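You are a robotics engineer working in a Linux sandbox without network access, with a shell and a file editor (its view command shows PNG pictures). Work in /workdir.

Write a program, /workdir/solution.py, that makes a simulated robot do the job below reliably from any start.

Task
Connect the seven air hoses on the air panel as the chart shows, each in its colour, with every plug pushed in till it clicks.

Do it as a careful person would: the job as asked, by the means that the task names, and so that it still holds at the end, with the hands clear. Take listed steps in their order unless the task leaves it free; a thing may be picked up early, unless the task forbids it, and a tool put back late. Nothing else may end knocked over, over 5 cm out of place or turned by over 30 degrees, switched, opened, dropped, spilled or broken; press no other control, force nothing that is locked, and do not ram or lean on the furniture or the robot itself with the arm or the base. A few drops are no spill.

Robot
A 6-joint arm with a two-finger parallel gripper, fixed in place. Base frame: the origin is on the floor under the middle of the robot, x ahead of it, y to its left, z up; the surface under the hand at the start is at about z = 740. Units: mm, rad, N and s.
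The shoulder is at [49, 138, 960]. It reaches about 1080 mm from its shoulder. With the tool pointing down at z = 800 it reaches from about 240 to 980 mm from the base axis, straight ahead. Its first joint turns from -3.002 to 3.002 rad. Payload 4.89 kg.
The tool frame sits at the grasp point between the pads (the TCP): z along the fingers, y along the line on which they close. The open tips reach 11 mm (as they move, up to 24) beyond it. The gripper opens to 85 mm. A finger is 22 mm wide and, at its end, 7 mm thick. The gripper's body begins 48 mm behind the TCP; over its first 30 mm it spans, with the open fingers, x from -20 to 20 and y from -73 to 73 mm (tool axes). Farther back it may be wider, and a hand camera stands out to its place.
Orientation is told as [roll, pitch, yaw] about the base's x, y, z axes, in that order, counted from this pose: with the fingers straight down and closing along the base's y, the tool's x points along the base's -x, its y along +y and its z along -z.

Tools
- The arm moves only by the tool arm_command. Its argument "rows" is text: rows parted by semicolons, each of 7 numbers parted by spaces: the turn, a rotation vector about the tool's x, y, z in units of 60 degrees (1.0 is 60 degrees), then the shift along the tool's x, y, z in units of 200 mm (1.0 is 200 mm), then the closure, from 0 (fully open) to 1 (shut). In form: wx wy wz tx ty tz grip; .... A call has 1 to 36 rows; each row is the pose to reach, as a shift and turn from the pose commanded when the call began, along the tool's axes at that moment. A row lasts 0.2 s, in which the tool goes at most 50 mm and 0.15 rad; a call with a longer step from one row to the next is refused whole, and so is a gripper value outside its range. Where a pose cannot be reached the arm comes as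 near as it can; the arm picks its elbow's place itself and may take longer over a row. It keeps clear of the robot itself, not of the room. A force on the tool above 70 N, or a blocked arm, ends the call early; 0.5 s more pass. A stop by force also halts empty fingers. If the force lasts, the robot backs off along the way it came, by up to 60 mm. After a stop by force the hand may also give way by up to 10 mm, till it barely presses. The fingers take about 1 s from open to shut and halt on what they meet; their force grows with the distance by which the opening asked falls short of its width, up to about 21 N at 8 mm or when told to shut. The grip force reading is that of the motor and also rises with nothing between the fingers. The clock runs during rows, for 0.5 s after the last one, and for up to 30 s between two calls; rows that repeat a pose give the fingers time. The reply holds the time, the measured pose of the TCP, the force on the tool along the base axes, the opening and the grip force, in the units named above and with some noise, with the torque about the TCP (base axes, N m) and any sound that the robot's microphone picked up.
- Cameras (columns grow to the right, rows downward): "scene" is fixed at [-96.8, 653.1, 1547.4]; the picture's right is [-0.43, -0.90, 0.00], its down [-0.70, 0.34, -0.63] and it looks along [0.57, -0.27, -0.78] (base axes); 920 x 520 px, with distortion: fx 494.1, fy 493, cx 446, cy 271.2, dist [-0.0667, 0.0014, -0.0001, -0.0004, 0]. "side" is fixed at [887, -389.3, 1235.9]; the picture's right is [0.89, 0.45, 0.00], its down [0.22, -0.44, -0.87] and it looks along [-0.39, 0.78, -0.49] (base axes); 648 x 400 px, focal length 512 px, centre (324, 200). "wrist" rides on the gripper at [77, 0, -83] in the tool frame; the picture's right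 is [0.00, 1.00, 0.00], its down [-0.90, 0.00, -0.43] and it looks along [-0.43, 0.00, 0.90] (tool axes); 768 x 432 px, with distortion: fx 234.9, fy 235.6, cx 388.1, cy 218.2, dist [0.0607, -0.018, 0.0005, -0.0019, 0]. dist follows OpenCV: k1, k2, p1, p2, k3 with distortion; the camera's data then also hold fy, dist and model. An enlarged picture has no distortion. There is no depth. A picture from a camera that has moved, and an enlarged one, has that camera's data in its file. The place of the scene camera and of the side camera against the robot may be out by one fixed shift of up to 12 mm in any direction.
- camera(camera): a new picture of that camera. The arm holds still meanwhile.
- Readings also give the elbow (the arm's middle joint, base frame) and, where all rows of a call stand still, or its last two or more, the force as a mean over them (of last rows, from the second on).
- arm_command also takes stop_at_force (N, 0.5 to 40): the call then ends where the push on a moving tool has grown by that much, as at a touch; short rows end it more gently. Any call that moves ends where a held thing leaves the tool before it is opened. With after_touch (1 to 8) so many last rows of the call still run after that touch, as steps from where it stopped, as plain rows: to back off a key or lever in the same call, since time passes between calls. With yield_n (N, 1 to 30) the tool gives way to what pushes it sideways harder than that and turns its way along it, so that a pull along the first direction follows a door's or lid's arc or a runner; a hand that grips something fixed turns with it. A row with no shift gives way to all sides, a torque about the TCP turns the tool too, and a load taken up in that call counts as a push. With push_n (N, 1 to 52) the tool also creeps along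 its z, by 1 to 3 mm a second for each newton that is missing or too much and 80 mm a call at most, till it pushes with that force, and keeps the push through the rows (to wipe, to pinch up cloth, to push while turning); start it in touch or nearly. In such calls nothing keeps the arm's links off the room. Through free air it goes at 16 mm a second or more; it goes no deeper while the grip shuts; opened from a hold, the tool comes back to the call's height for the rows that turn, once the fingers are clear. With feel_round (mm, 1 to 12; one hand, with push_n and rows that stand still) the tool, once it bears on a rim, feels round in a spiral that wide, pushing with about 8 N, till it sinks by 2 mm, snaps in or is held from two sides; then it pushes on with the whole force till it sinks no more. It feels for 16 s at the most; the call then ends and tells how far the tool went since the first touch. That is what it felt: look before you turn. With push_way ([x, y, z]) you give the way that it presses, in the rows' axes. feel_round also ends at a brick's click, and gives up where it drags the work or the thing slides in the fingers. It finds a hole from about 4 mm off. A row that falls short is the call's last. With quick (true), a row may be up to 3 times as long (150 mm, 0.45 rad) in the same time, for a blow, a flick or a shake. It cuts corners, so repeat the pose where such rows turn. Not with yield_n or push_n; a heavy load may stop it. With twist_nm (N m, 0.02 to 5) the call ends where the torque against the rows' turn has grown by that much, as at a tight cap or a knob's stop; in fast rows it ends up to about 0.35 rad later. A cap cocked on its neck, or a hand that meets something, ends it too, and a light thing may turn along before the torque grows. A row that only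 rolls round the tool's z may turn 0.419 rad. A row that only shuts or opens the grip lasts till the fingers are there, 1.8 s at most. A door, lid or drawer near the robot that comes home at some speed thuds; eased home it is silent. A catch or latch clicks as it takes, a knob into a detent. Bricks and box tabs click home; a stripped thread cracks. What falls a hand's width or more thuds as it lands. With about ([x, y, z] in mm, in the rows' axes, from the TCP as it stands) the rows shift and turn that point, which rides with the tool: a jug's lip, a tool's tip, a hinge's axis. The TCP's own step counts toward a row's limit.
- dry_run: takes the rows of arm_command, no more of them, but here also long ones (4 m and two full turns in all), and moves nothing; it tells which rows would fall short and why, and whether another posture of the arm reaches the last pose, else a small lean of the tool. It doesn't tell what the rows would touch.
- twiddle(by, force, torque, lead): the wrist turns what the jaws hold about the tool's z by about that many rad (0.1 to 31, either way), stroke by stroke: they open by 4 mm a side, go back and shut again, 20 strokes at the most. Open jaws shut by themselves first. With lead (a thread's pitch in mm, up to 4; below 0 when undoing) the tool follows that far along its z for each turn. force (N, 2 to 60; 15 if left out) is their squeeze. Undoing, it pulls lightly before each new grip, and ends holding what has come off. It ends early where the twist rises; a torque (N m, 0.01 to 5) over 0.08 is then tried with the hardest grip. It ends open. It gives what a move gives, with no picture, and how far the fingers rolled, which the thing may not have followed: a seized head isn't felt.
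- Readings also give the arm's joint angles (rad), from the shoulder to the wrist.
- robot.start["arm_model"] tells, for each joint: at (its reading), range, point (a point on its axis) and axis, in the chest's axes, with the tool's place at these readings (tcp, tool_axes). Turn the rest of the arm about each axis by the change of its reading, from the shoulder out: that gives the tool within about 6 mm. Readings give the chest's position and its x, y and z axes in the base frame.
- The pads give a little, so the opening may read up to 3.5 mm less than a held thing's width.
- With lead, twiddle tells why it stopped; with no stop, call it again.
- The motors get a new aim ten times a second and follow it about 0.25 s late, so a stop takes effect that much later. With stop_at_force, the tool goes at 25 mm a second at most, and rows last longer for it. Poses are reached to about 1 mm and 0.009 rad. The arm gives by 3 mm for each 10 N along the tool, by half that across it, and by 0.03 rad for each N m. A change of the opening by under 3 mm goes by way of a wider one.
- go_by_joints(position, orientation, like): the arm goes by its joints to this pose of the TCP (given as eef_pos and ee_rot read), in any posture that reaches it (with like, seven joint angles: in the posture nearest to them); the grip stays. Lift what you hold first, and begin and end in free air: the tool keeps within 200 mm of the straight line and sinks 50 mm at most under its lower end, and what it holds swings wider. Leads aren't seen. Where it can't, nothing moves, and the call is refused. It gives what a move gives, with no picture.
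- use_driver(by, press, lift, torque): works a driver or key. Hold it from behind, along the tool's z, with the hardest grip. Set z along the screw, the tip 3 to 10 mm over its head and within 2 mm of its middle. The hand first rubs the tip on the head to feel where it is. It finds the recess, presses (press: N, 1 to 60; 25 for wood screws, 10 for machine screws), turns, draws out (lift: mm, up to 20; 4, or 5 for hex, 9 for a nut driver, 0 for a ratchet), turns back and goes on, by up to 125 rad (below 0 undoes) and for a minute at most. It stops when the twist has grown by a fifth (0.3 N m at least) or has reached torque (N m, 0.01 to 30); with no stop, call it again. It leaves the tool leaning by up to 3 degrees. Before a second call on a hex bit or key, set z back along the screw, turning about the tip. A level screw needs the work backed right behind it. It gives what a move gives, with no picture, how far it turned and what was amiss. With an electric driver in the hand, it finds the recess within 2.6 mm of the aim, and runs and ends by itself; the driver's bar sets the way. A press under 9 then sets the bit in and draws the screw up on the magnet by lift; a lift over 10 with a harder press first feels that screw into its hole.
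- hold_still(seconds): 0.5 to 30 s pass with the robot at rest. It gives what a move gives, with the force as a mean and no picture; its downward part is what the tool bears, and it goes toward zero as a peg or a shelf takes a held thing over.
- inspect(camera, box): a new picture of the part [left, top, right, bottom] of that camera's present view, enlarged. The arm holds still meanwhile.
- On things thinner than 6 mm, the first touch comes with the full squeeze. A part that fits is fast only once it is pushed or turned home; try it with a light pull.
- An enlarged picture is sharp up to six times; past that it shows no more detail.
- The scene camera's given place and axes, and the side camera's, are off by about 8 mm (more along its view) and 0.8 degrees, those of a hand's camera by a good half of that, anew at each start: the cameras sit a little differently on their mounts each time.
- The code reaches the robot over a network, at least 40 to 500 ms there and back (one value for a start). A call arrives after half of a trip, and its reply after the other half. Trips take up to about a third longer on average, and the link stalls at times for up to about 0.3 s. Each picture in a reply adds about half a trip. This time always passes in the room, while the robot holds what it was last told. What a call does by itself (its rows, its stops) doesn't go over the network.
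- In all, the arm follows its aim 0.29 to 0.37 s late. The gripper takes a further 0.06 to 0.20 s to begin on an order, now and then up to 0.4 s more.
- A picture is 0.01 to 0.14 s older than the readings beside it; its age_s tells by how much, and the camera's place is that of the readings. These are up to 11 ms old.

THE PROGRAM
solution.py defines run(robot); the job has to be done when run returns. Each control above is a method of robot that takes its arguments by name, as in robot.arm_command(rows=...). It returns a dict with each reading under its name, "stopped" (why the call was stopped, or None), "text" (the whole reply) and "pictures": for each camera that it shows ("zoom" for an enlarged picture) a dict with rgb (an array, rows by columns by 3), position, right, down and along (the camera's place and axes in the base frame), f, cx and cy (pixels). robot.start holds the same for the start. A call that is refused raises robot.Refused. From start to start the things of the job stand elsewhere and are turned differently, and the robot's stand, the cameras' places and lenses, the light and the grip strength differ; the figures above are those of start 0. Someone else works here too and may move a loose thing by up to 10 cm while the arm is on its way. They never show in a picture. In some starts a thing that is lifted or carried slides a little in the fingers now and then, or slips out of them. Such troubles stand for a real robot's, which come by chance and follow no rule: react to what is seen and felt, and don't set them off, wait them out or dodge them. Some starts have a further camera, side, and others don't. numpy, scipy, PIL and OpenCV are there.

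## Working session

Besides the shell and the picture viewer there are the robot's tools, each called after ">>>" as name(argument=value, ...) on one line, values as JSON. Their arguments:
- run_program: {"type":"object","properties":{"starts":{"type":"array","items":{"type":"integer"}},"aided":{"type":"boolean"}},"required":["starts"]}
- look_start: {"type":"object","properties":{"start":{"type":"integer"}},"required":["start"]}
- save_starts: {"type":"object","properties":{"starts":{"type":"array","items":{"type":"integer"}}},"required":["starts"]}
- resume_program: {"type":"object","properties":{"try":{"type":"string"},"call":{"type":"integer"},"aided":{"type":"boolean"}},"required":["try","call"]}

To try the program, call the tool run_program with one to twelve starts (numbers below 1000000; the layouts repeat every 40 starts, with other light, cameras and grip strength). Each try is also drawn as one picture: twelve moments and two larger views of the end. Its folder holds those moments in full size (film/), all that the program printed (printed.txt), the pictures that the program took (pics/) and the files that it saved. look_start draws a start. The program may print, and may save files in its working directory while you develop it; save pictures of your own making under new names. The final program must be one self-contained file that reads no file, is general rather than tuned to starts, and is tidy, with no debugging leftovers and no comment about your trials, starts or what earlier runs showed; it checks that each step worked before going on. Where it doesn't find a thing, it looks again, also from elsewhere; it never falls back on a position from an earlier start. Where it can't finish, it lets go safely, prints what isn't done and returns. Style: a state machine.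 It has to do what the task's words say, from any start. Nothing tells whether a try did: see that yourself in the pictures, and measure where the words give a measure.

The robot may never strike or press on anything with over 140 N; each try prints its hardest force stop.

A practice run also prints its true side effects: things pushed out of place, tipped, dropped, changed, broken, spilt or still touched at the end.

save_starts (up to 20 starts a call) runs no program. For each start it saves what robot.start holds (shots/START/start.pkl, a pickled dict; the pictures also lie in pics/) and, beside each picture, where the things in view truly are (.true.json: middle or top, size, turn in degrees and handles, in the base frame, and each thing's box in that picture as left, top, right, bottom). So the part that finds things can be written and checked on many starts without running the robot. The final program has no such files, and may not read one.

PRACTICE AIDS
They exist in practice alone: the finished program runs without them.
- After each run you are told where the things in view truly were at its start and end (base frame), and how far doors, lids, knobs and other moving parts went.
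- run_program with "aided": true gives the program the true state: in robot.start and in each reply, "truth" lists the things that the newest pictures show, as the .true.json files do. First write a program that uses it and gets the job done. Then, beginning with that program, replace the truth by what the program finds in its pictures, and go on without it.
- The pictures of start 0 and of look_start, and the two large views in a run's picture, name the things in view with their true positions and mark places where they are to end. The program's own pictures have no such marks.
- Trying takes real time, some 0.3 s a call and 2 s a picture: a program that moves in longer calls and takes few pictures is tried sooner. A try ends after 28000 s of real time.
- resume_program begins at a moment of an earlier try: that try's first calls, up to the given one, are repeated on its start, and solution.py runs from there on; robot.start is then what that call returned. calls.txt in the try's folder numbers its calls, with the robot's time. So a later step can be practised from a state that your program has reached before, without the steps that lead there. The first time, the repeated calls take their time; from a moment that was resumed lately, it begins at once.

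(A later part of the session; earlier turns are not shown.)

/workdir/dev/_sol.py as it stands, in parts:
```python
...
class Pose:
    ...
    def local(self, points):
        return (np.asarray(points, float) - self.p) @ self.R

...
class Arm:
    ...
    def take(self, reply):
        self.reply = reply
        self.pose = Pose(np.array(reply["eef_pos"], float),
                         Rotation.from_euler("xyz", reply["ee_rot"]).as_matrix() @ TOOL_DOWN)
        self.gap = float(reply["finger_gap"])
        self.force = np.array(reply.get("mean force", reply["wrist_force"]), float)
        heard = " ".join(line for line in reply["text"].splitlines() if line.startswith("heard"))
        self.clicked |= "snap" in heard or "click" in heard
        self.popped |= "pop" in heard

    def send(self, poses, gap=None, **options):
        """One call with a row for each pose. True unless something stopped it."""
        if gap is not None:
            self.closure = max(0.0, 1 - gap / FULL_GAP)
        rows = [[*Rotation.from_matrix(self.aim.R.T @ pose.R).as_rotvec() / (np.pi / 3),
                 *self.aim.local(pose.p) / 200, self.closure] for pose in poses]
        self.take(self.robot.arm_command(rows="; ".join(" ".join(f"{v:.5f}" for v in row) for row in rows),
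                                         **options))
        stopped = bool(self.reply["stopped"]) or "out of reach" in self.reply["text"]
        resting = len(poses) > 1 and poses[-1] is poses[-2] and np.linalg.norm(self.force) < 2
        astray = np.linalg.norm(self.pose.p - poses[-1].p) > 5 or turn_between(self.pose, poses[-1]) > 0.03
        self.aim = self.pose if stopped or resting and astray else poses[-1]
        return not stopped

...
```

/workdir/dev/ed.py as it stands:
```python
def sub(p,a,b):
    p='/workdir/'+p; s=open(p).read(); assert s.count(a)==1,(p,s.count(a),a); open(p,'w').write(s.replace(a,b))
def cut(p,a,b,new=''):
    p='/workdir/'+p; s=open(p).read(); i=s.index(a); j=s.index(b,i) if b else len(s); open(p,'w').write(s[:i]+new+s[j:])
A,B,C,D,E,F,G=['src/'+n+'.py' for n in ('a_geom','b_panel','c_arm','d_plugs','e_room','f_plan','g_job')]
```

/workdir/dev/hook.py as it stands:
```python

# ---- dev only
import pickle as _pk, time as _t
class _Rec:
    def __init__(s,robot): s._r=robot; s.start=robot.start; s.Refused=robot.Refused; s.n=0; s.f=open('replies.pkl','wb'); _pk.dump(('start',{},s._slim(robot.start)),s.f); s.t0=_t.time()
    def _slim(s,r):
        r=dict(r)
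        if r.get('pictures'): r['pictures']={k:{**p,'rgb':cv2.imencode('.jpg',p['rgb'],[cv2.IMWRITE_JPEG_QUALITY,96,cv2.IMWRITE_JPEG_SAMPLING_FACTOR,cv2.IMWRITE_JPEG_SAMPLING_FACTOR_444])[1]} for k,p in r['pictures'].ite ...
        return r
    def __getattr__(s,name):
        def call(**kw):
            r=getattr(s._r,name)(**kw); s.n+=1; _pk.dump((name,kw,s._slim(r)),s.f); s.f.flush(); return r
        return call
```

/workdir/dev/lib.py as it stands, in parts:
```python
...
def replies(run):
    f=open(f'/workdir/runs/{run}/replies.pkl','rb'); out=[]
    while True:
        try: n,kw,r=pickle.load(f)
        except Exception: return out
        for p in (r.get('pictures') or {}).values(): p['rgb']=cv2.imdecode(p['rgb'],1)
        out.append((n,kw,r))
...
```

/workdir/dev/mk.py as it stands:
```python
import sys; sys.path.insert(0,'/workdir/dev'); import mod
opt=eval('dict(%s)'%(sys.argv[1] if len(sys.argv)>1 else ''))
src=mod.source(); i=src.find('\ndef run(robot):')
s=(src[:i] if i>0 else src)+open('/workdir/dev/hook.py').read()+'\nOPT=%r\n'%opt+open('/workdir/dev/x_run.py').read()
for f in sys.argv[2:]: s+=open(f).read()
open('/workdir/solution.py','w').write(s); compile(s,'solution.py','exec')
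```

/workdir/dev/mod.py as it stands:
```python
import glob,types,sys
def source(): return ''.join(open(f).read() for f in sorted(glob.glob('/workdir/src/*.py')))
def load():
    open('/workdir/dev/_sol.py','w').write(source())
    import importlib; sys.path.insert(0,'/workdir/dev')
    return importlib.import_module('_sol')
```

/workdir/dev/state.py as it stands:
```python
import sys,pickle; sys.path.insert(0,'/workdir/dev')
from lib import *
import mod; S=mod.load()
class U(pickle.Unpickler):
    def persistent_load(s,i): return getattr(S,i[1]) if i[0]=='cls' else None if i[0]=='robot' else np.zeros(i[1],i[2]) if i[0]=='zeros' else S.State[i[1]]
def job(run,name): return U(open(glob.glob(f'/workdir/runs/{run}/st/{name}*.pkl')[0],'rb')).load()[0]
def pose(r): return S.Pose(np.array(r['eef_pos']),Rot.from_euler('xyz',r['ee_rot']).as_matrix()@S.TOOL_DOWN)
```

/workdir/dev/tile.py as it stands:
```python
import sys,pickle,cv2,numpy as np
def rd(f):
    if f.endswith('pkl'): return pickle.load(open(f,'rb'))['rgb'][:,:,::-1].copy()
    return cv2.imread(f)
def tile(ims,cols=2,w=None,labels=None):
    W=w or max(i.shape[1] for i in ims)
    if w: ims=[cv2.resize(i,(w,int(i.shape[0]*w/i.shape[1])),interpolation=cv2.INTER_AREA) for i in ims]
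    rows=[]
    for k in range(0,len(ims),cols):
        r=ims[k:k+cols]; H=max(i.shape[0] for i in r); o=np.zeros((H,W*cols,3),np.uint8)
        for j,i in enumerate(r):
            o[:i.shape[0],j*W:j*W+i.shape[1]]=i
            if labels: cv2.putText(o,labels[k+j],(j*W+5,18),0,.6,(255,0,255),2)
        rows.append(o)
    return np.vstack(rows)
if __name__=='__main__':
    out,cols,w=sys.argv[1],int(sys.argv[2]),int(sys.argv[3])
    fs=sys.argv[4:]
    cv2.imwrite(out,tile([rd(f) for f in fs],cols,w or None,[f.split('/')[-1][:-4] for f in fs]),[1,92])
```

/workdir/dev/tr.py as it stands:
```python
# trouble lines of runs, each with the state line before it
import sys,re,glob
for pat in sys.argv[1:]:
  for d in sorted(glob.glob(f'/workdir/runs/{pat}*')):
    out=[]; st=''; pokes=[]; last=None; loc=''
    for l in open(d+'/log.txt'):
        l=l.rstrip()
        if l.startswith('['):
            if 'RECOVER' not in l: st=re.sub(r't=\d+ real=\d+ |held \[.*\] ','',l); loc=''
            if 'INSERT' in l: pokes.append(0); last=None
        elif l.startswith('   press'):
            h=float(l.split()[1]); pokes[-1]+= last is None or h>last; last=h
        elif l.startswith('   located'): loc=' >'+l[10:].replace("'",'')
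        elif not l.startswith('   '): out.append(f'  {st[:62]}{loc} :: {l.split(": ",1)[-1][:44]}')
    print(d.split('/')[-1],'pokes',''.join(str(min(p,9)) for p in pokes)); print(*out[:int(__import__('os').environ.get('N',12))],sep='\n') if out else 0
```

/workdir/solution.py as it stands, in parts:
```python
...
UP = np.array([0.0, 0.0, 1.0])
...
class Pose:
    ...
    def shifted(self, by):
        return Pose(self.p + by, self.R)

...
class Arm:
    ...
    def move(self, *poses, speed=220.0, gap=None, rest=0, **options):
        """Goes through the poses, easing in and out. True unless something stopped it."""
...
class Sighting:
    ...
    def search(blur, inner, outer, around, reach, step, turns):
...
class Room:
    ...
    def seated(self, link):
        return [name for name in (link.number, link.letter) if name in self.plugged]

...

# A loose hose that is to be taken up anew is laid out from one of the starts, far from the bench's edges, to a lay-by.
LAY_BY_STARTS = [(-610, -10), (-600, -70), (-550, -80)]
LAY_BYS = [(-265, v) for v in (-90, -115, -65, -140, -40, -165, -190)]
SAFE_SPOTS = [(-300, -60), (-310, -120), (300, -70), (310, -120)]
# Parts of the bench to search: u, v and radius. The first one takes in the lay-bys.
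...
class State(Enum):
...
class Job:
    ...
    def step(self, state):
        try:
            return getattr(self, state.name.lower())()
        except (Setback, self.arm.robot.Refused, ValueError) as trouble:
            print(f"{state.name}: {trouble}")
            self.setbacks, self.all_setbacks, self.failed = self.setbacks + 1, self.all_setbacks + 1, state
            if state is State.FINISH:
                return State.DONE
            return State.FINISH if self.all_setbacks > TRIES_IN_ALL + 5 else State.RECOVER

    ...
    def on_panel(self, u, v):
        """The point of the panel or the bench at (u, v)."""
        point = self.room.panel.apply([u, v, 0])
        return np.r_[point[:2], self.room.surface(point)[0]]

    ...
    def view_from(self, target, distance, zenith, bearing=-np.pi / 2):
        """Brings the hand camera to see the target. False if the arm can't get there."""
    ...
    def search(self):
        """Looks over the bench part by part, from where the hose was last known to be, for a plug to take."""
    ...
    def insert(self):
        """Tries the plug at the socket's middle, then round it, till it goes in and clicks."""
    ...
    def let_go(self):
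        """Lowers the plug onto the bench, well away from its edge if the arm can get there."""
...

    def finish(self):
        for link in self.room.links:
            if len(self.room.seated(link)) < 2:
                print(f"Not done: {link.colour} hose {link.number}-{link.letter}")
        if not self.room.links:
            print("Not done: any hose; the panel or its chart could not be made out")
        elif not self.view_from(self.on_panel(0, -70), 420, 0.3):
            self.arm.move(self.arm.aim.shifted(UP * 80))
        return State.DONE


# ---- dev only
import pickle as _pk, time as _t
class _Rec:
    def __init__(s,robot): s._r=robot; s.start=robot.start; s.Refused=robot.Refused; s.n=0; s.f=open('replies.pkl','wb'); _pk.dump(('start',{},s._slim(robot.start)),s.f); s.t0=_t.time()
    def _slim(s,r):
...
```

>>> run_program(starts=[95,97,98,99,100,101,105,106])

```text
start 95: the program ran to its end; ended at 1033 s after 489 calls; force stops 0; side effects: none; picture: runs/026_start95/film.png
truly, at the start (base frame, mm): blue air hose middle [450.0, 568.0, 744.0]; blue hose plug middle [478.0, 474.0, 747.0], turned 124.0 degrees; blue hose plug middle [516.0, 495.0, 747.0], turned 118.0 degrees; yellow air hose middle [926.0, -39.0, 744.0]; yellow hose plug middle [864.0, 36.0, 747.0], turned 123.0 degrees; yellow hose plug middle [903.0, 56.0, 747.0], turned 113.0 degrees; blue air hose middle [819.0, -107.0, 744.0]; blue hose plug middle [760.0, -28.0, 747.0], turned 118.0 degrees; blue hose plug middle [800.0, -11.0, 747.0], turned 115.0 degrees; yellow air hose middle [304.0, 412.0, 744.0]; yellow hose plug middle [358.0, 330.0, 747.0], turned 145.0 degrees; yellow hose plug middle [388.0, 362.0, 747.0], turned 129.0 degrees;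 yellow air hose middle [556.0, 640.0, 744.0]; yellow hose plug middle [567.0, 542.0, 747.0], turned 118.0 degrees; yellow hose plug middle [609.0, 557.0, 747.0], turned 103.0 degrees; blue air hose middle [974.0, 65.0, 744.0]
truly, at the end (base frame, mm): blue air hose middle [786.0, 188.0, 870.0]; blue hose plug middle [783.0, 261.0, 801.0], turned 126.0 degrees; blue hose plug middle [720.0, 174.0, 797.0], turned -75.0 degrees; yellow air hose middle [692.0, 282.0, 846.0]; yellow hose plug middle [615.0, 279.0, 797.0], turned 106.0 degrees; yellow hose plug middle [686.0, 358.0, 801.0], turned -54.0 degrees; blue air hose middle [628.0, 319.0, 875.0]; blue hose plug middle [540.0, 354.0, 797.0], turned 45.0 degrees; blue hose plug middle [710.0, 333.0, 801.0], turned -56.0 degrees; yellow air hose middle [647.0, 306.0, 882.0]; yellow hose plug middle [570.0, 324.0, 798.0], turned 15.0 degrees; yellow hose plug middle [734.0, 310.0, 801.0], turned 126.0 degrees; yellow air hose middle [788.0, 209.0, 875.0]; yellow hose plug middle [758.0, 286.0, 801.0], turned 126.0 degrees; yellow hose plug middle [747.0, 148.0, 797.0], turned -148.0 degrees; blue air hose middle [673.0, 286.0, 881.0]
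plugged 1234567ABCDEFG clock 1032.8 real 1106

start 97: the program ran to its end; ended at 854 s after 450 calls; force stops 0; side effects: none; picture: runs/026_start97/film.png
truly, at the start (base frame, mm): blue air hose middle [437.0, 687.0, 744.0]; blue hose plug middle [488.0, 604.0, 747.0], turned 140.0 degrees; blue hose plug middle [520.0, 635.0, 747.0], turned 134.0 degrees; yellow air hose middle [957.0, 147.0, 745.0]; yellow hose plug middle [861.0, 160.0, 747.0], turned 151.0 degrees; yellow hose plug middle [876.0, 202.0, 747.0], turned -22.0 degrees; blue air hose middle [846.0, 23.0, 744.0]; blue hose plug middle [759.0, 69.0, 747.0], turned 143.0 degrees; blue hose plug middle [788.0, 102.0, 747.0], turned 140.0 degrees; yellow air hose middle [275.0, 562.0, 744.0]; yellow hose plug middle [347.0, 494.0, 747.0], turned 159.0 degrees; yellow hose plug middle [369.0, 532.0, 747.0], turned 143.0 degrees; yellow air hose middle [469.0, 763.0, 744.0]; yellow hose plug middle [524.0, 682.0, 747.0], turned 146.0 degrees; yellow hose plug middle [554.0, 714.0, 747.0], turned 130.0 degrees; blue air hose middle [970.0, 170.0, 746.0]
truly, at the end (base frame, mm): blue air hose middle [785.0, 331.0, 871.0]; blue hose plug middle [782.0, 403.0, 802.0], turned 126.0 degrees; blue hose plug middle [719.0, 315.0, 797.0], turned -124.0 degrees; yellow air hose middle [692.0, 424.0, 847.0]; yellow hose plug middle [615.0, 420.0, 797.0], turned 97.0 degrees; yellow hose plug middle [685.0, 500.0, 802.0], turned -2.0 degrees; blue air hose middle [628.0, 462.0, 876.0]; blue hose plug middle [540.0, 495.0, 797.0], turned 46.0 degrees; blue hose plug middle [710.0, 475.0, 801.0], turned -55.0 degrees; yellow air hose middle [646.0, 448.0, 883.0]; yellow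 hose plug middle [570.0, 465.0, 797.0], turned 15.0 degrees; yellow hose plug middle [734.0, 451.0, 802.0], turned 127.0 degrees; yellow air hose middle [788.0, 342.0, 870.0]; yellow hose plug middle [758.0, 427.0, 801.0], turned 126.0 degrees; yellow hose plug middle [747.0, 289.0, 797.0], turned -86.0 degrees; blue air hose middle [674.0, 429.0, 881.0]
plugged 1234567ABCDEFG clock 853.6 real 941

start 98: the program ran to its end; ended at 916 s after 487 calls; force stops 0; side effects: none; picture: runs/026_start98/film.png
truly, at the start (base frame, mm): blue air hose middle [414.0, 758.0, 744.0]; blue hose plug middle [434.0, 662.0, 747.0], turned 119.0 degrees; blue hose plug middle [474.0, 680.0, 747.0], turned 114.0 degrees; yellow air hose middle [910.0, 148.0, 744.0]; yellow hose plug middle [825.0, 196.0, 747.0], turned 144.0 degrees; yellow hose plug middle [855.0, 229.0, 747.0], turned 133.0 degrees; blue air hose middle [802.0, 127.0, 744.0]; blue hose plug middle [704.0, 130.0, 747.0], turned 169.0 degrees; blue hose plug middle [715.0, 173.0, 747.0], turned 166.0 degrees; yellow air hose middle [294.0, 583.0, 744.0]; yellow hose plug middle [344.0, 498.0, 747.0], turned 142.0 degrees; yellow hose plug middle [376.0, 528.0, 747.0], turned 126.0 degrees; yellow air hose middle [561.0, 801.0, 744.0]; yellow hose plug middle [593.0, 707.0, 747.0], turned 130.0 degrees; yellow hose plug middle [630.0, 731.0, 747.0], turned 115.0 degrees; blue air hose middle [960.0, 209.0, 744.0]
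truly, at the end (base frame, mm): blue air hose middle [748.0, 365.0, 873.0]; blue hose plug middle [747.0, 438.0, 801.0], turned 128.0 degrees; blue hose plug middle [685.0, 351.0, 797.0], turned -101.0 degrees; yellow air hose middle [633.0, 461.0, 876.0]; yellow hose plug middle [580.0, 456.0, 797.0], turned -7.0 degrees; yellow hose plug middle [650.0, 535.0, 801.0], turned -56.0 degrees; blue air hose middle [597.0, 498.0, 874.0]; blue hose plug middle [505.0, 531.0, 797.0], turned 42.0 degrees; blue hose plug middle [674.0, 511.0, 802.0], turned -52.0 degrees; yellow air hose middle [690.0, 402.0, 863.0]; yellow hose plug middle [712.0, 324.0, 797.0], turned 165.0 degrees; yellow hose plug middle [723.0, 463.0, 801.0], turned 126.0 degrees; yellow air hose middle [618.0, 484.0, 884.0]; yellow hose plug middle [698.0, 487.0, 801.0], turned 126.0 degrees; yellow hose plug middle [534.0, 501.0, 797.0], turned -135.0 degrees; blue air hose middle [645.0, 463.0, 879.0]
plugged 1234567ABCDEFG clock 915.9 real 1076

start 99: the program ran to its end; ended at 948 s after 506 calls; force stops 0; side effects: none; picture: runs/026_start99/film.png
truly, at the start (base frame, mm): blue air hose middle [475.0, 624.0, 744.0]; blue hose plug middle [541.0, 551.0, 747.0], turned 150.0 degrees; blue hose plug middle [566.0, 587.0, 747.0], turned 145.0 degrees; yellow air hose middle [950.0, 88.0, 744.0]; yellow hose plug middle [883.0, 159.0, 747.0], turned 127.0 degrees; yellow hose plug middle [921.0, 182.0, 747.0], turned 116.0 degrees; blue air hose middle [865.0, -1.0, 744.0]; blue hose plug middle [784.0, 54.0, 747.0], turned 137.0 degrees; blue hose plug middle [816.0, 84.0, 747.0], turned 134.0 degrees; yellow air hose middle [379.0, 530.0, 744.0]; yellow hose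 plug middle [415.0, 438.0, 747.0], turned 131.0 degrees; yellow hose plug middle [452.0, 463.0, 747.0], turned 116.0 degrees; yellow air hose middle [517.0, 703.0, 744.0]; yellow hose plug middle [583.0, 630.0, 747.0], turned 154.0 degrees; yellow hose plug middle [608.0, 666.0, 747.0], turned 138.0 degrees; blue air hose middle [1041.0, 174.0, 744.0]
truly, at the end (base frame, mm): blue air hose middle [799.0, 306.0, 886.0]; blue hose plug middle [756.0, 280.0, 797.0], turned 22.0 degrees; blue hose plug middle [817.0, 368.0, 801.0], turned 126.0 degrees; yellow air hose middle [720.0, 395.0, 854.0]; yellow hose plug middle [650.0, 385.0, 797.0], turned -123.0 degrees; yellow hose plug middle [721.0, 464.0, 801.0], turned -54.0 degrees; blue air hose middle [677.0, 409.0, 848.0]; blue hose plug middle [745.0, 440.0, 801.0], turned -61.0 degrees; blue hose plug middle [576.0, 460.0, 797.0], turned 45.0 degrees; yellow air hose middle [687.0, 414.0, 882.0]; yellow hose plug middle [605.0, 430.0, 797.0], turned 45.0 degrees; yellow hose plug middle [769.0, 416.0, 801.0], turned 126.0 degrees; yellow air hose middle [831.0, 306.0, 848.0]; yellow hose plug middle [793.0, 392.0, 801.0], turned 126.0 degrees; yellow hose plug middle [782.0, 254.0, 798.0], turned -138.0 degrees; blue air hose middle [724.0, 401.0, 843.0]
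plugged 1234567ABCDEFG clock 948.3 real 1112

start 100: the program ran to its end; ended at 843 s after 451 calls; force stops 0; side effects: none; picture: runs/026_start100/film.png
truly, at the start (base frame, mm): blue air hose middle [434.0, 555.0, 744.0]; blue hose plug middle [483.0, 469.0, 747.0], turned 112.0 degrees; blue hose plug middle [514.0, 500.0, 747.0], turned 101.0 degrees; yellow air hose middle [897.0, 0.0, 744.0]; yellow hose plug middle [829.0, 71.0, 747.0], turned 127.0 degrees; yellow hose plug middle [867.0, 94.0, 747.0], turned 117.0 degrees; blue air hose middle [795.0, -70.0, 744.0]; blue hose plug middle [725.0, -1.0, 747.0], turned 127.0 degrees; blue hose plug middle [762.0, 23.0, 747.0], turned 124.0 degrees; yellow air hose middle [266.0, 403.0, 744.0]; yellow hose plug middle [347.0, 347.0, 747.0], turned 159.0 degrees; yellow hose plug middle [363.0, 388.0, 747.0], turned 164.0 degrees; yellow air hose middle [501.0, 637.0, 744.0]; yellow hose plug middle [548.0, 550.0, 747.0], turned 140.0 degrees; yellow hose plug middle [581.0, 579.0, 747.0], turned 124.0 degrees; blue air hose middle [986.0, 76.0, 744.0]
truly, at the end (base frame, mm): blue air hose middle [746.0, 236.0, 881.0]; blue hose plug middle [747.0, 297.0, 801.0], turned 126.0 degrees; blue hose plug middle [685.0, 210.0, 797.0], turned -75.0 degrees; yellow air hose middle [580.0, 378.0, 865.0]; yellow hose plug middle [651.0, 393.0, 801.0], turned -55.0 degrees; yellow hose plug middle [580.0, 314.0, 797.0], turned -15.0 degrees; blue air hose middle [592.0, 356.0, 877.0]; blue hose plug middle [505.0, 389.0, 797.0], turned 37.0 degrees; blue hose plug middle [675.0, 369.0, 801.0], turned -55.0 degrees; yellow air hose middle [610.0, 359.0, 881.0]; yellow hose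 plug middle [535.0, 360.0, 797.0], turned 45.0 degrees; yellow hose plug middle [698.0, 345.0, 801.0], turned 126.0 degrees; yellow air hose middle [747.0, 243.0, 880.0]; yellow hose plug middle [723.0, 321.0, 801.0], turned 126.0 degrees; yellow hose plug middle [711.0, 182.0, 797.0], turned -137.0 degrees; blue air hose middle [625.0, 321.0, 881.0]
plugged 1234567ABCDEFG clock 843.2 real 950

start 101: the program ran to its end; ended at 1049 s after 478 calls; force stops 0; side effects: none; picture: runs/026_start101/film.png
truly, at the start (base frame, mm): blue air hose middle [436.0, 617.0, 744.0]; blue hose plug middle [489.0, 534.0, 747.0], turned 140.0 degrees; blue hose plug middle [520.0, 565.0, 747.0], turned 134.0 degrees; yellow air hose middle [975.0, 63.0, 744.0]; yellow hose plug middle [880.0, 88.0, 747.0], turned 152.0 degrees; yellow hose plug middle [900.0, 127.0, 747.0], turned 142.0 degrees; blue air hose middle [876.0, -4.0, 744.0]; blue hose plug middle [796.0, 54.0, 747.0], turned 135.0 degrees; blue hose plug middle [830.0, 82.0, 747.0], turned 132.0 degrees; yellow air hose middle [304.0, 477.0, 744.0]; yellow hose plug middle [360.0, 395.0, 747.0], turned 146.0 degrees; yellow hose plug middle [390.0, 428.0, 747.0], turned 130.0 degrees; yellow air hose middle [629.0, 708.0, 744.0]; yellow hose plug middle [619.0, 610.0, 747.0], turned 106.0 degrees; yellow hose plug middle [663.0, 616.0, 747.0], turned 90.0 degrees; blue air hose middle [996.0, 129.0, 744.0]
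truly, at the end (base frame, mm): blue air hose middle [776.0, 269.0, 884.0]; blue hose plug middle [782.0, 332.0, 802.0], turned 125.0 degrees; blue hose plug middle [720.0, 245.0, 797.0], turned -136.0 degrees; yellow air hose middle [675.0, 359.0, 875.0]; yellow hose plug middle [615.0, 349.0, 798.0], turned -85.0 degrees; yellow hose plug middle [686.0, 428.0, 801.0], turned -51.0 degrees; blue air hose middle [627.0, 378.0, 857.0]; blue hose plug middle [710.0, 404.0, 801.0], turned -57.0 degrees; blue hose plug middle [541.0, 425.0, 797.0], turned 45.0 degrees; yellow air hose middle [759.0, 276.0, 887.0]; yellow hose plug middle [747.0, 218.0, 797.0], turned 45.0 degrees; yellow hose plug middle [758.0, 356.0, 802.0], turned 126.0 degrees; yellow air hose middle [656.0, 352.0, 872.0]; yellow hose plug middle [734.0, 381.0, 801.0], turned 129.0 degrees; yellow hose plug middle [570.0, 395.0, 798.0], turned 165.0 degrees; blue air hose middle [636.0, 355.0, 856.0]
plugged 1234567ABCDEFG clock 1049.2 real 1134

start 105: the program ran to its end; ended at 858 s after 434 calls; force stops 0; side effects: none; picture: runs/026_start105/film.png
truly, at the start (base frame, mm): blue air hose middle [380.0, 604.0, 744.0]; blue hose plug middle [434.0, 522.0, 747.0], turned 141.0 degrees; blue hose plug middle [464.0, 554.0, 747.0], turned 135.0 degrees; yellow air hose middle [847.0, 74.0, 744.0]; yellow hose plug middle [759.0, 116.0, 747.0], turned 148.0 degrees; yellow hose plug middle [786.0, 151.0, 747.0], turned 137.0 degrees; blue air hose middle [710.0, -29.0, 744.0]; blue hose plug middle [653.0, 52.0, 747.0], turned 116.0 degrees; blue hose plug middle [694.0, 68.0, 747.0], turned 113.0 degrees; yellow air hose middle [223.0, 476.0, 744.0]; yellow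 hose plug middle [281.0, 397.0, 747.0], turned 148.0 degrees; yellow hose plug middle [310.0, 431.0, 747.0], turned 133.0 degrees; yellow air hose middle [508.0, 707.0, 744.0]; yellow hose plug middle [571.0, 632.0, 747.0], turned 152.0 degrees; yellow hose plug middle [598.0, 667.0, 747.0], turned 136.0 degrees; blue air hose middle [940.0, 148.0, 744.0]
truly, at the end (base frame, mm): blue air hose middle [708.0, 256.0, 874.0]; blue hose plug middle [711.0, 332.0, 802.0], turned 126.0 degrees; blue hose plug middle [649.0, 244.0, 797.0], turned -101.0 degrees; yellow air hose middle [551.0, 407.0, 877.0]; yellow hose plug middle [615.0, 428.0, 802.0], turned -55.0 degrees; yellow hose plug middle [545.0, 350.0, 797.0], turned -15.0 degrees; blue air hose middle [559.0, 389.0, 873.0]; blue hose plug middle [469.0, 424.0, 797.0], turned 38.0 degrees; blue hose plug middle [639.0, 404.0, 801.0], turned -55.0 degrees; yellow air hose middle [668.0, 284.0, 886.0]; yellow hose plug middle [676.0, 218.0, 798.0], turned -135.0 degrees; yellow hose plug middle [687.0, 357.0, 801.0], turned 126.0 degrees; yellow air hose middle [584.0, 372.0, 885.0]; yellow hose plug middle [663.0, 381.0, 801.0], turned 126.0 degrees; yellow hose plug middle [499.0, 395.0, 797.0], turned -135.0 degrees; blue air hose middle [608.0, 356.0, 881.0]
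plugged 1234567ABCDEFG clock 858.1 real 911

start 106: the program ran to its end; ended at 882 s after 516 calls; force stops 0; side effects: none; picture: runs/026_start106/film.png
truly, at the start (base frame, mm): blue air hose middle [365.0, 637.0, 744.0]; blue hose plug middle [412.0, 551.0, 747.0], turned 136.0 degrees; blue hose plug middle [445.0, 579.0, 747.0], turned 131.0 degrees; yellow air hose middle [860.0, 13.0, 744.0]; yellow hose plug middle [783.0, 73.0, 747.0], turned 135.0 degrees; yellow hose plug middle [817.0, 101.0, 747.0], turned 125.0 degrees; blue air hose middle [746.0, -8.0, 744.0]; blue hose plug middle [665.0, 49.0, 747.0], turned 136.0 degrees; blue hose plug middle [698.0, 78.0, 747.0], turned 133.0 degrees; yellow air hose middle [267.0, 546.0, 744.0]; yellow hose plug middle [269.0, 448.0, 747.0], turned 118.0 degrees; yellow hose plug middle [312.0, 458.0, 747.0], turned 115.0 degrees; yellow air hose middle [530.0, 733.0, 744.0]; yellow hose plug middle [529.0, 634.0, 747.0], turned 111.0 degrees; yellow hose plug middle [572.0, 644.0, 747.0], turned 96.0 degrees; blue air hose middle [903.0, 121.0, 744.0]
truly, at the end (base frame, mm): blue air hose middle [715.0, 261.0, 873.0]; blue hose plug middle [712.0, 332.0, 802.0], turned 126.0 degrees; blue hose plug middle [650.0, 245.0, 797.0], turned -135.0 degrees; yellow air hose middle [555.0, 386.0, 823.0]; yellow hose plug middle [544.0, 349.0, 797.0], turned -105.0 degrees; yellow hose plug middle [615.0, 428.0, 801.0], turned -48.0 degrees; blue air hose middle [582.0, 371.0, 813.0]; blue hose plug middle [609.0, 284.0, 797.0], turned 43.0 degrees; blue hose plug middle [591.0, 452.0, 801.0], turned -55.0 degrees; yellow air hose middle [579.0, 368.0, 876.0]; yellow hose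 plug middle [499.0, 395.0, 797.0], turned 46.0 degrees; yellow hose plug middle [663.0, 380.0, 802.0], turned 129.0 degrees; yellow air hose middle [715.0, 269.0, 871.0]; yellow hose plug middle [688.0, 356.0, 801.0], turned 126.0 degrees; yellow hose plug middle [676.0, 218.0, 798.0], turned -101.0 degrees; blue air hose middle [557.0, 390.0, 826.0]
plugged 1234567ABCDEFG clock 882.4 real 1068
```

```bash
cd /workdir; python3 dev/tr.py 026 | cut -c1-190; for d in runs/026*; do echo -n "$(grep -c MOVE_HOSE $d/log.txt)/$(grep -c 'overhang [1-9]' $d/log.txt) "; done; python3 dev/tile.py view/a.jpg 2 700 runs/026_start106/*FINISH* runs/026_start99/*FINISH*
```

```text
026_start100 pokes 11112111112111
026_start101 pokes 21211111111112
026_start105 pokes 11111211112111
026_start106 pokes 11118111111112
  [440] SIGHT 2C :: the plug is not where it was expected
  [453] GRASP 2C (8.1 -125.3 28.5) yaw -88 pitch 45 m0.90 :: the fingers missed the plug
  [470] GRASP 2C (8.7 -132.6 24.2) yaw -99 pitch 31 m1.00 :: the hand met something on its way to the plu
026_start95 pokes 11121111112111
026_start97 pokes 12111211111111
026_start98 pokes 11111111111111
  [447] SIGHT 2C :: the plug is not where it was expected
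026_start99 pokes 11112211111111
  [401] GRASP 1D (-118.0 -219.1 10.2) yaw -107 pitch 15 m0.93 > ((-118.4 -219.6 10.3) yaw -107 pitch 15, np.float64(0.95)) :: the hand met something on its way to the plu
  [419] GRASP 1D (-118.0 -219.0 10.1) yaw -107 pitch 15 m0.96 > ((-118.2 -219.1 10.2) yaw -107 pitch 15, np.float64(0.9)) :: the hand met something on its way to the plu
2/1 3/0 1/0 2/3 4/0 2/0 4/1 3/0 
```

View /workdir/view/a.jpg

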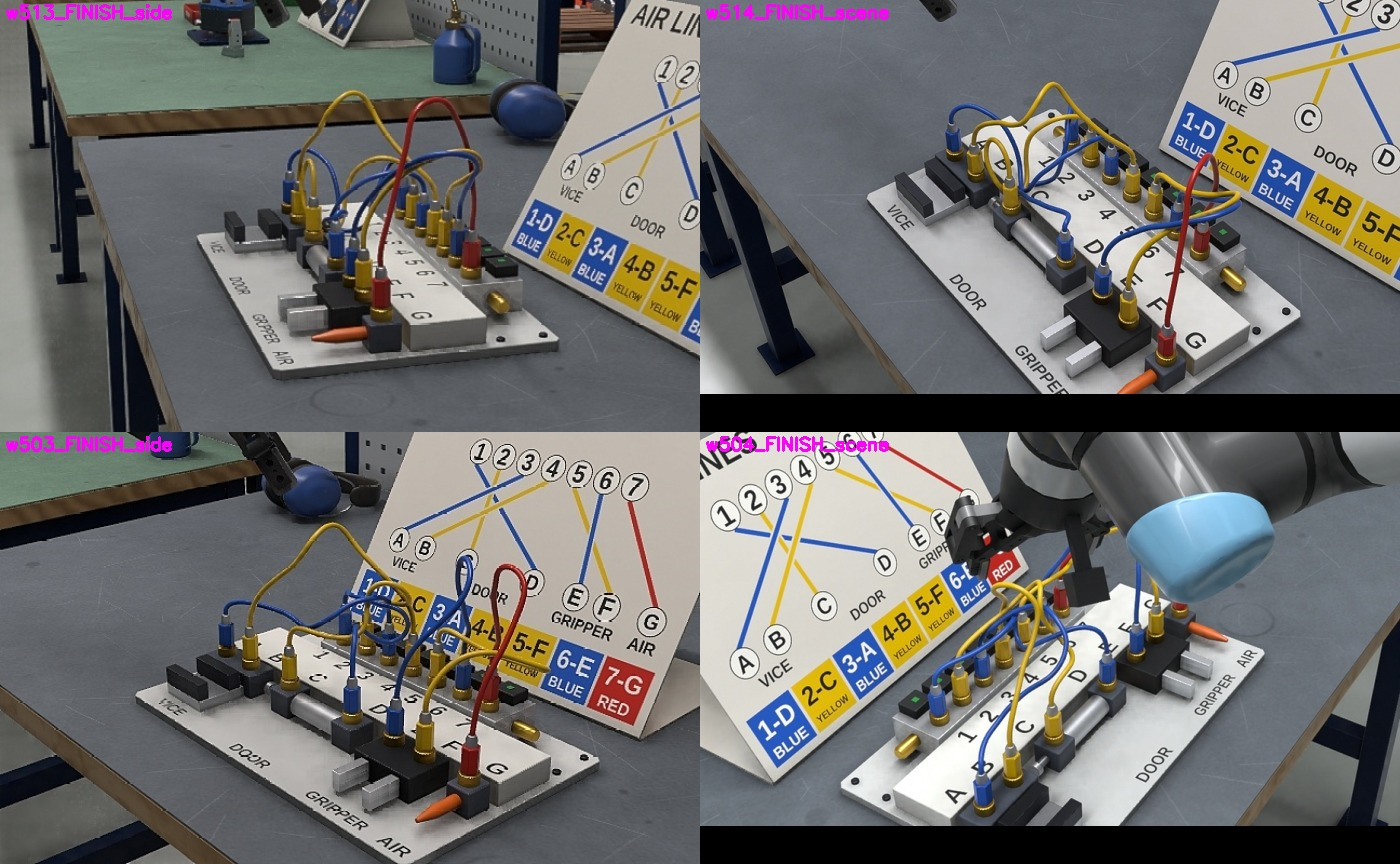

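```bash
cd /workdir; awk '/GRASP 5F/{n++} n==2' runs/026_start106/log.txt | sed -n '1,/RELEASE/p' | grep -v "press 5 \|press 13\|press 6 " | cut -c1-120 | head -30; grep -v "press\|check" runs/026_start106/log.txt | sed -n '/^\[453\]/,/CARRY/p' | grep "GRASP\|grasp\|bite" | cut -c1-110;  grep -v "press\|check" runs/026_start99/log.txt | sed -n '/^\[401\]/,/CARRY/p' | grep "GRASP\|grasp\|bite" | cut -c1-110
```

```text
[123] t=229 real=243 GRASP 5F (-265.8 -90.5 6.7) yaw -10 pitch 1 m0.92
   located ('(-266.4 -90.4 7.0) yaw -10 pitch -0', np.float64(0.91))
   grasp gap 32 bite 6.0 crowding 0.00 overhang 0.0 cost 1.6 True
   bite 5.7 [-0.2  0.1  0.4]
[130] t=239 real=250 CARRY 5F held [-0.47 -0.   25.13] slant 45 gap 16.2
[134] t=257 real=272 INSERT 5F held [-0.47 -0.   25.13] slant 45 gap 16.2
   press 2.5 [-1.   0.2  2.5] [ 0.19 -0.08 -0.29] False
   press -4 [ 0.3  0.8 -3.1] [-0.45  1.33  2.76] False
   press -8 [ 0.4  0.6 -6.1] [-0.86  1.82  3.96] False
   press -12 [ 0.6  0.7 -7.4] [-1.25  1.19  8.07] False
   press -16 [  0.7   0.5 -11.5] [-1.16  1.03  9.62] True
[141] t=266 real=281 RELEASE 5F held [-0.47 -0.   25.13] slant 45 gap 16.2
[453] t=787 real=908 GRASP 2C (8.1 -125.3 28.5) yaw -88 pitch 45 m0.90
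   grasp gap 18 bite 10.0 crowding 0.00 overhang 62.0 cost 8.6 False
   bite 9.4 [-0.6  0.   1.1]
GRASP: the fingers missed the plug
[470] t=812 real=955 GRASP 2C (8.7 -132.6 24.2) yaw -99 pitch 31 m1.00
   grasp gap 18 bite 10.0 crowding 0.06 overhang 62.0 cost 10.7 False
   bite -3.6 [-0.2  0.4  3.2]
GRASP: the hand met something on its way to the plug
[485] t=838 real=992 GRASP 2C (9.6 -136.1 23.0) yaw -85 pitch 27 m1.00
   grasp gap 32 bite 9.5 crowding 0.00 overhang 0.0 cost 11.4 True
   bite 9.3 [-0.8 -0.6 -0.6]
[401] t=774 real=875 GRASP 1D (-118.0 -219.1 10.2) yaw -107 pitch 15 m0.93
   grasp gap 21 bite 6.5 crowding 0.05 overhang 0.0 cost 15.2 True
   bite 2.9 [-0.7  1.1  2.4]
GRASP: the hand met something on its way to the plug
[419] t=802 real=915 GRASP 1D (-118.0 -219.0 10.1) yaw -107 pitch 15 m0.96
   grasp gap 24 bite 5.5 crowding 0.08 overhang 0.0 cost 13.8 True
   bite 2.0 [0.4 0.4 0.6]
GRASP: the hand met something on its way to the plug
[436] t=832 real=957 GRASP 1D (-118.0 -218.2 9.7) yaw -107 pitch 16 m0.94
   grasp gap 24 bite 7.5 crowding 0.01 overhang 0.0 cost 5.8 False
   bite 7.3 [-0.8 -1.  -0.8]
[455] t=864 real=992 GRASP 1D (-239.0 -156.7 8.1) yaw -161 pitch 7 m0.93
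   grasp gap 32 bite 8.5 crowding 0.00 overhang 0.0 cost 4.6 True
   bite 8.5 [-0.2 -0.6  0.2]
```

```bash
cd /workdir; awk '/GRASP 5F/{n++} n==3' runs/026_start106/log.txt | sed -n '1,/RELEASE/p' | grep -v "press 5 \|press 13\|press 6 \|press 2.5" | cut -c1-110 | head -22; dev/py - <<'EOF'
from state import *
import re,os
for run in sorted(os.listdir('/workdir/runs')):
    if run[:3] not in ('024','025','026'): continue
    out=[]; st=sorted(os.listdir(f'/workdir/runs/{run}/st'),key=lambda f:int(f.split('_')[0]))
    L=open(f'/workdir/runs/{run}/log.txt').read()
    for m in re.finditer(r'\[(\d+)\][^\n]* INSERT ([1-4])\w.*?(?:NOTE_END \w+ \n(?:   free \[(.*?)\])?|NEXT_HOSE|RECOVER)',L,re.S):
        if not m[3]: continue
        j=job(run,min((f for f in st if 'INSERT' in f),key=lambda f:abs(int(f.split('_')[0])-int(m[1])))[:-4])
        t=j.room.panel.local(j.link.free); a=np.array(m[3].split(),float); out.append(f'{m[2]}:{t[0]:4.0f}>{a[0]:4.0f}')
    print(run[-8:],*out)
EOF
```

```text
[149] t=280 real=293 GRASP 5F (3.8 -215.8 9.3) yaw -124 pitch 17 m0.91
   located ('(3.9 -216.8 11.0) yaw -124 pitch 17', np.float64(0.91))
   grasp gap 32 bite 6.0 crowding 0.00 overhang 0.0 cost 6.0 True
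   bite 5.9 [ 0.8 -0.4  0.3]
[156] t=290 real=301 CARRY 5F held [ 1.47 -0.   24.06] slant 61 gap 15.6
[158] t=296 real=310 INSERT 5F held [ 1.47 -0.   24.06] slant 61 gap 14.1
   press -4 [-0.4  0.4 -0.9] [-1.88 -0.74  9.66] False
   press -4 [-0.3 -1.8 -0.8] [-1.37 -0.06  8.12] False
   press -4 [ 0.   2.  -0.8] [ 1.36 -0.23  6.76] False
   press -6.5 [-0.1  1.9 -0.9] [ 0.17 -0.58 12.24] False
   press -4 [ 1.6 -1.  -0.9] [-2.56 -0.5   5.52] False
   press -6.5 [ 1.7 -1.  -1.1] [ 0.01  0.14 12.  ] False
   press -4 [-1.4  1.  -0.8] [-0.29 -0.3   7.34] False
   press -4 [ 2.3  1.1 -0.9] [-0.39 -0.21  6.74] False
   press -6.5 [ 2.3  1.  -1. ] [-0.59 -0.11 11.75] False
   press -4 [-1.5 -0.6 -0.8] [0.34 0.09 6.41] False
   press -6.5 [-1.5 -0.6 -0.9] [ 0.44 -0.26 12.25] False
   press -4 [ 1.1 -4.1 -3.6] [ 1.86 -1.52  1.69] False
   press -8 [ 1.2 -4.1 -7. ] [ 1.36 -2.83  3.55] False
   press -12 [ 0.9 -4.4 -8.4] [ 1.27 -2.63  7.76] False
   press -16 [  0.8  -4.1 -12.6] [ 2.08 -2.56  9.32] True
[197] t=344 real=368 RELEASE 5F held [ 1.47 -0.   24.06] slant 61 gap 14.1
_start82 4:  65>  75 3: -10>   1 2: -84> -51 1:-136>-113
_start84 4:  65> 102 3:  17>   3 2: -82> -86 1:-171>-152
_start86 4:  65>  46 3: -39> -39 2:-124>-106 1:-177>-142
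_start87 4:  65>  55 3: -30> -26 1:-111>-114
_start90 4:  65>  89 3:   4>  10 2: -75> -94 1:-177> -97
_start91 4:  65>  87 3:   2> -60 2:-143> -89 1:-174>-124
_start92 4:  65>  60 3: -25> -24 2:-109> -92 1:-177>-103
_start93 4:  65>  96 3:  11>  15 2: -70> -57 1:-142>-131
start109 4:  65>  56 3: -29> -65 2:-143> -70 1:-155>-118
_start63 4:  65>  83 3:  -2>   2 2: -83> -33 1:-118>-110
_start87 4:  65>  50 3: -35> -64 2:-143>-122
_start94 4:  65>  71 3: -14>  51 2: -34> -19 1:-104> -70
start100 4:  65>  32 3: -53> -49 2:-134>-108 1:-177>-118
start101 4:  65>  49 3: -36> -62 2:-143> -99 1:-177>-139
start105 4:  65>  42 3: -43> -34 2:-119>-109 1:-177>-138
start106 4:  65>  88 3:   3>  63 2: -22> -30 1:-115>-114
_start95 4:  65>  64 3: -21>  -5 2: -90> -36 1:-121> -81
_start97 4:  65>  86 3:   1>   1 2: -84> -60 1:-145> -84
_start98 4:  65>  66 3: -19> -50 2:-135>-115 1:-177>-105
_start99 4:  65>  95 3:  10>   9 2: -76> -87 1:-172>-118
```

```bash
cd /workdir; dev/py - <<'EOF'
from state import *
import os,collections
C=collections.Counter()
for run in sorted(os.listdir('/workdir/runs')):
    if run[:3] not in ('021','022','024','025','026'): continue
    fmax=0; ev=[]
    for i,(n,kw,r) in enumerate(replies(run)):
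        if n!='arm_command': continue
        for l in r['text'].splitlines():
            if l.startswith('heard'):
                C[l[:40]]+=1
                if 'pop' in l or 'thud' in l: ev.append((i,l[7:20]))
        fmax=max(fmax,np.linalg.norm(r['wrist_force']))
        if r['stopped']: C['stop '+r['stopped'][18:48]]+=1
    if ev or fmax>20: print(run,round(fmax),ev)
print(C)
EOF
grep -h "   check" runs/02[456]*/log.txt | awk '{print ($3>0.9?"hi":($3>0.6?"mid":"lo"))}' | sort | uniq -c
```

```text
021_start77 22 []
024_start87 14 [(214, 'thud, thud')]
024_start93 23 []
Counter({'heard: snap': 424, 'stop the force on the tool changed ': 10, 'stop  the force on the tool changed': 4, 'stop the held thing left the tool; ': 3, 'stop  the held thing left the tool;': 1, 'stop the force on the tool passed i': 1, 'heard: thud, thud': 1})
    145 hi
     23 lo
    134 mid
```

```bash
cd /workdir; dev/py - <<'EOF'
from ed import *
s=open('/workdir/'+G).read().replace('LAY_BY_STARTS','LAY_BY_ORIGINS'); open('/workdir/'+G,'w').write(s)
sub(G,"# A loose hose that is to be taken up anew is laid out from one of the starts, far from the bench's edges, to a lay-by.","# A hose that is to be taken up anew is laid out from one of these origins, far from the bench's edges, to a lay-by.")
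sub(G,"SAFE_SPOTS = ","# Where a hose is let go if it can't be laid out.\nSAFE_SPOTS = ")
sub(G,"except (Setback, self.arm.robot.Refused, ValueError) as trouble:","except (Setback, self.arm.robot.Refused, ValueError, IndexError, cv2.error) as trouble:")
cut(G,"    def finish(self):","def run(robot):",'''    def finish(self):
        """Tells what isn't done, and takes the hand clear of everything."""
        for link in self.room.links:
            if len(self.room.seated(link)) < 2:
                print(f"Not done: {link.colour} hose {link.number}-{link.letter}")
        if not self.room.links:
            print("Not done: any hose; the panel or its chart could not be made out")
        if self.hold:
            self.let_go()
        if not self.view_from(self.on_panel(0, -70), 420, 0.3):
            self.arm.move(self.arm.aim.shifted(UP * 80))
        return State.DONE


''')
EOF
cat > dev/build.py <<'EOF'
import sys; sys.path.insert(0,'/workdir/dev'); import mod
s=''.join(l for l in mod.source().splitlines(True) if not l.rstrip().endswith('# DEV'))
open(sys.argv[1] if len(sys.argv)>1 else '/workdir/solution.py','w').write(s)
compile(s,'solution.py','exec')
EOF
python3 dev/build.py /tmp/clean.py; awk 'length>120{print FILENAME": "FNR": "length}' /tmp/clean.py; python3 - <<'EOF'
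import ast,re,collections
s=open('/tmp/clean.py').read(); t=ast.parse(s); words=collections.Counter(re.findall(r'\w+',s))
names=[n.name for n in ast.walk(t) if isinstance(n,(ast.FunctionDef,ast.ClassDef))]+[x.id for n in t.body if isinstance(n,ast.Assign) for x in ast.walk(n) if isinstance(x,ast.Name) and isinstance(x.ctx,ast.Store)]
print('once:',[n for n in names if words[n]==1 and n.upper() not in words])
for f in ast.walk(t):
    if isinstance(f,ast.FunctionDef):
        st={x.id for x in ast.walk(f) if isinstance(x,ast.Name) and isinstance(x.ctx,ast.Store)}|{a.arg for a in f.args.args}; ld={x.id for x in ast.walk(f) if isinstance(x,ast.Name) and isinstance(x.ctx,ast.Load)}
        if st-ld-{'_','self'}: print(f.name,st-ld-{'_','self'})
print(len(s.splitlines()),[l.strip()[:70] for l in s.splitlines() if re.search(r'\b(trial|runs?|tried|DEV|TODO|starts?)\b',l) and ('#' in l or '"""' in l)])
EOF
python3 dev/mk.py "watch=('RECOVER','FINISH'),cams=('side','scene'),trouble=30,real=3600,inject=2"
```

```text
once: []
1775 []
```

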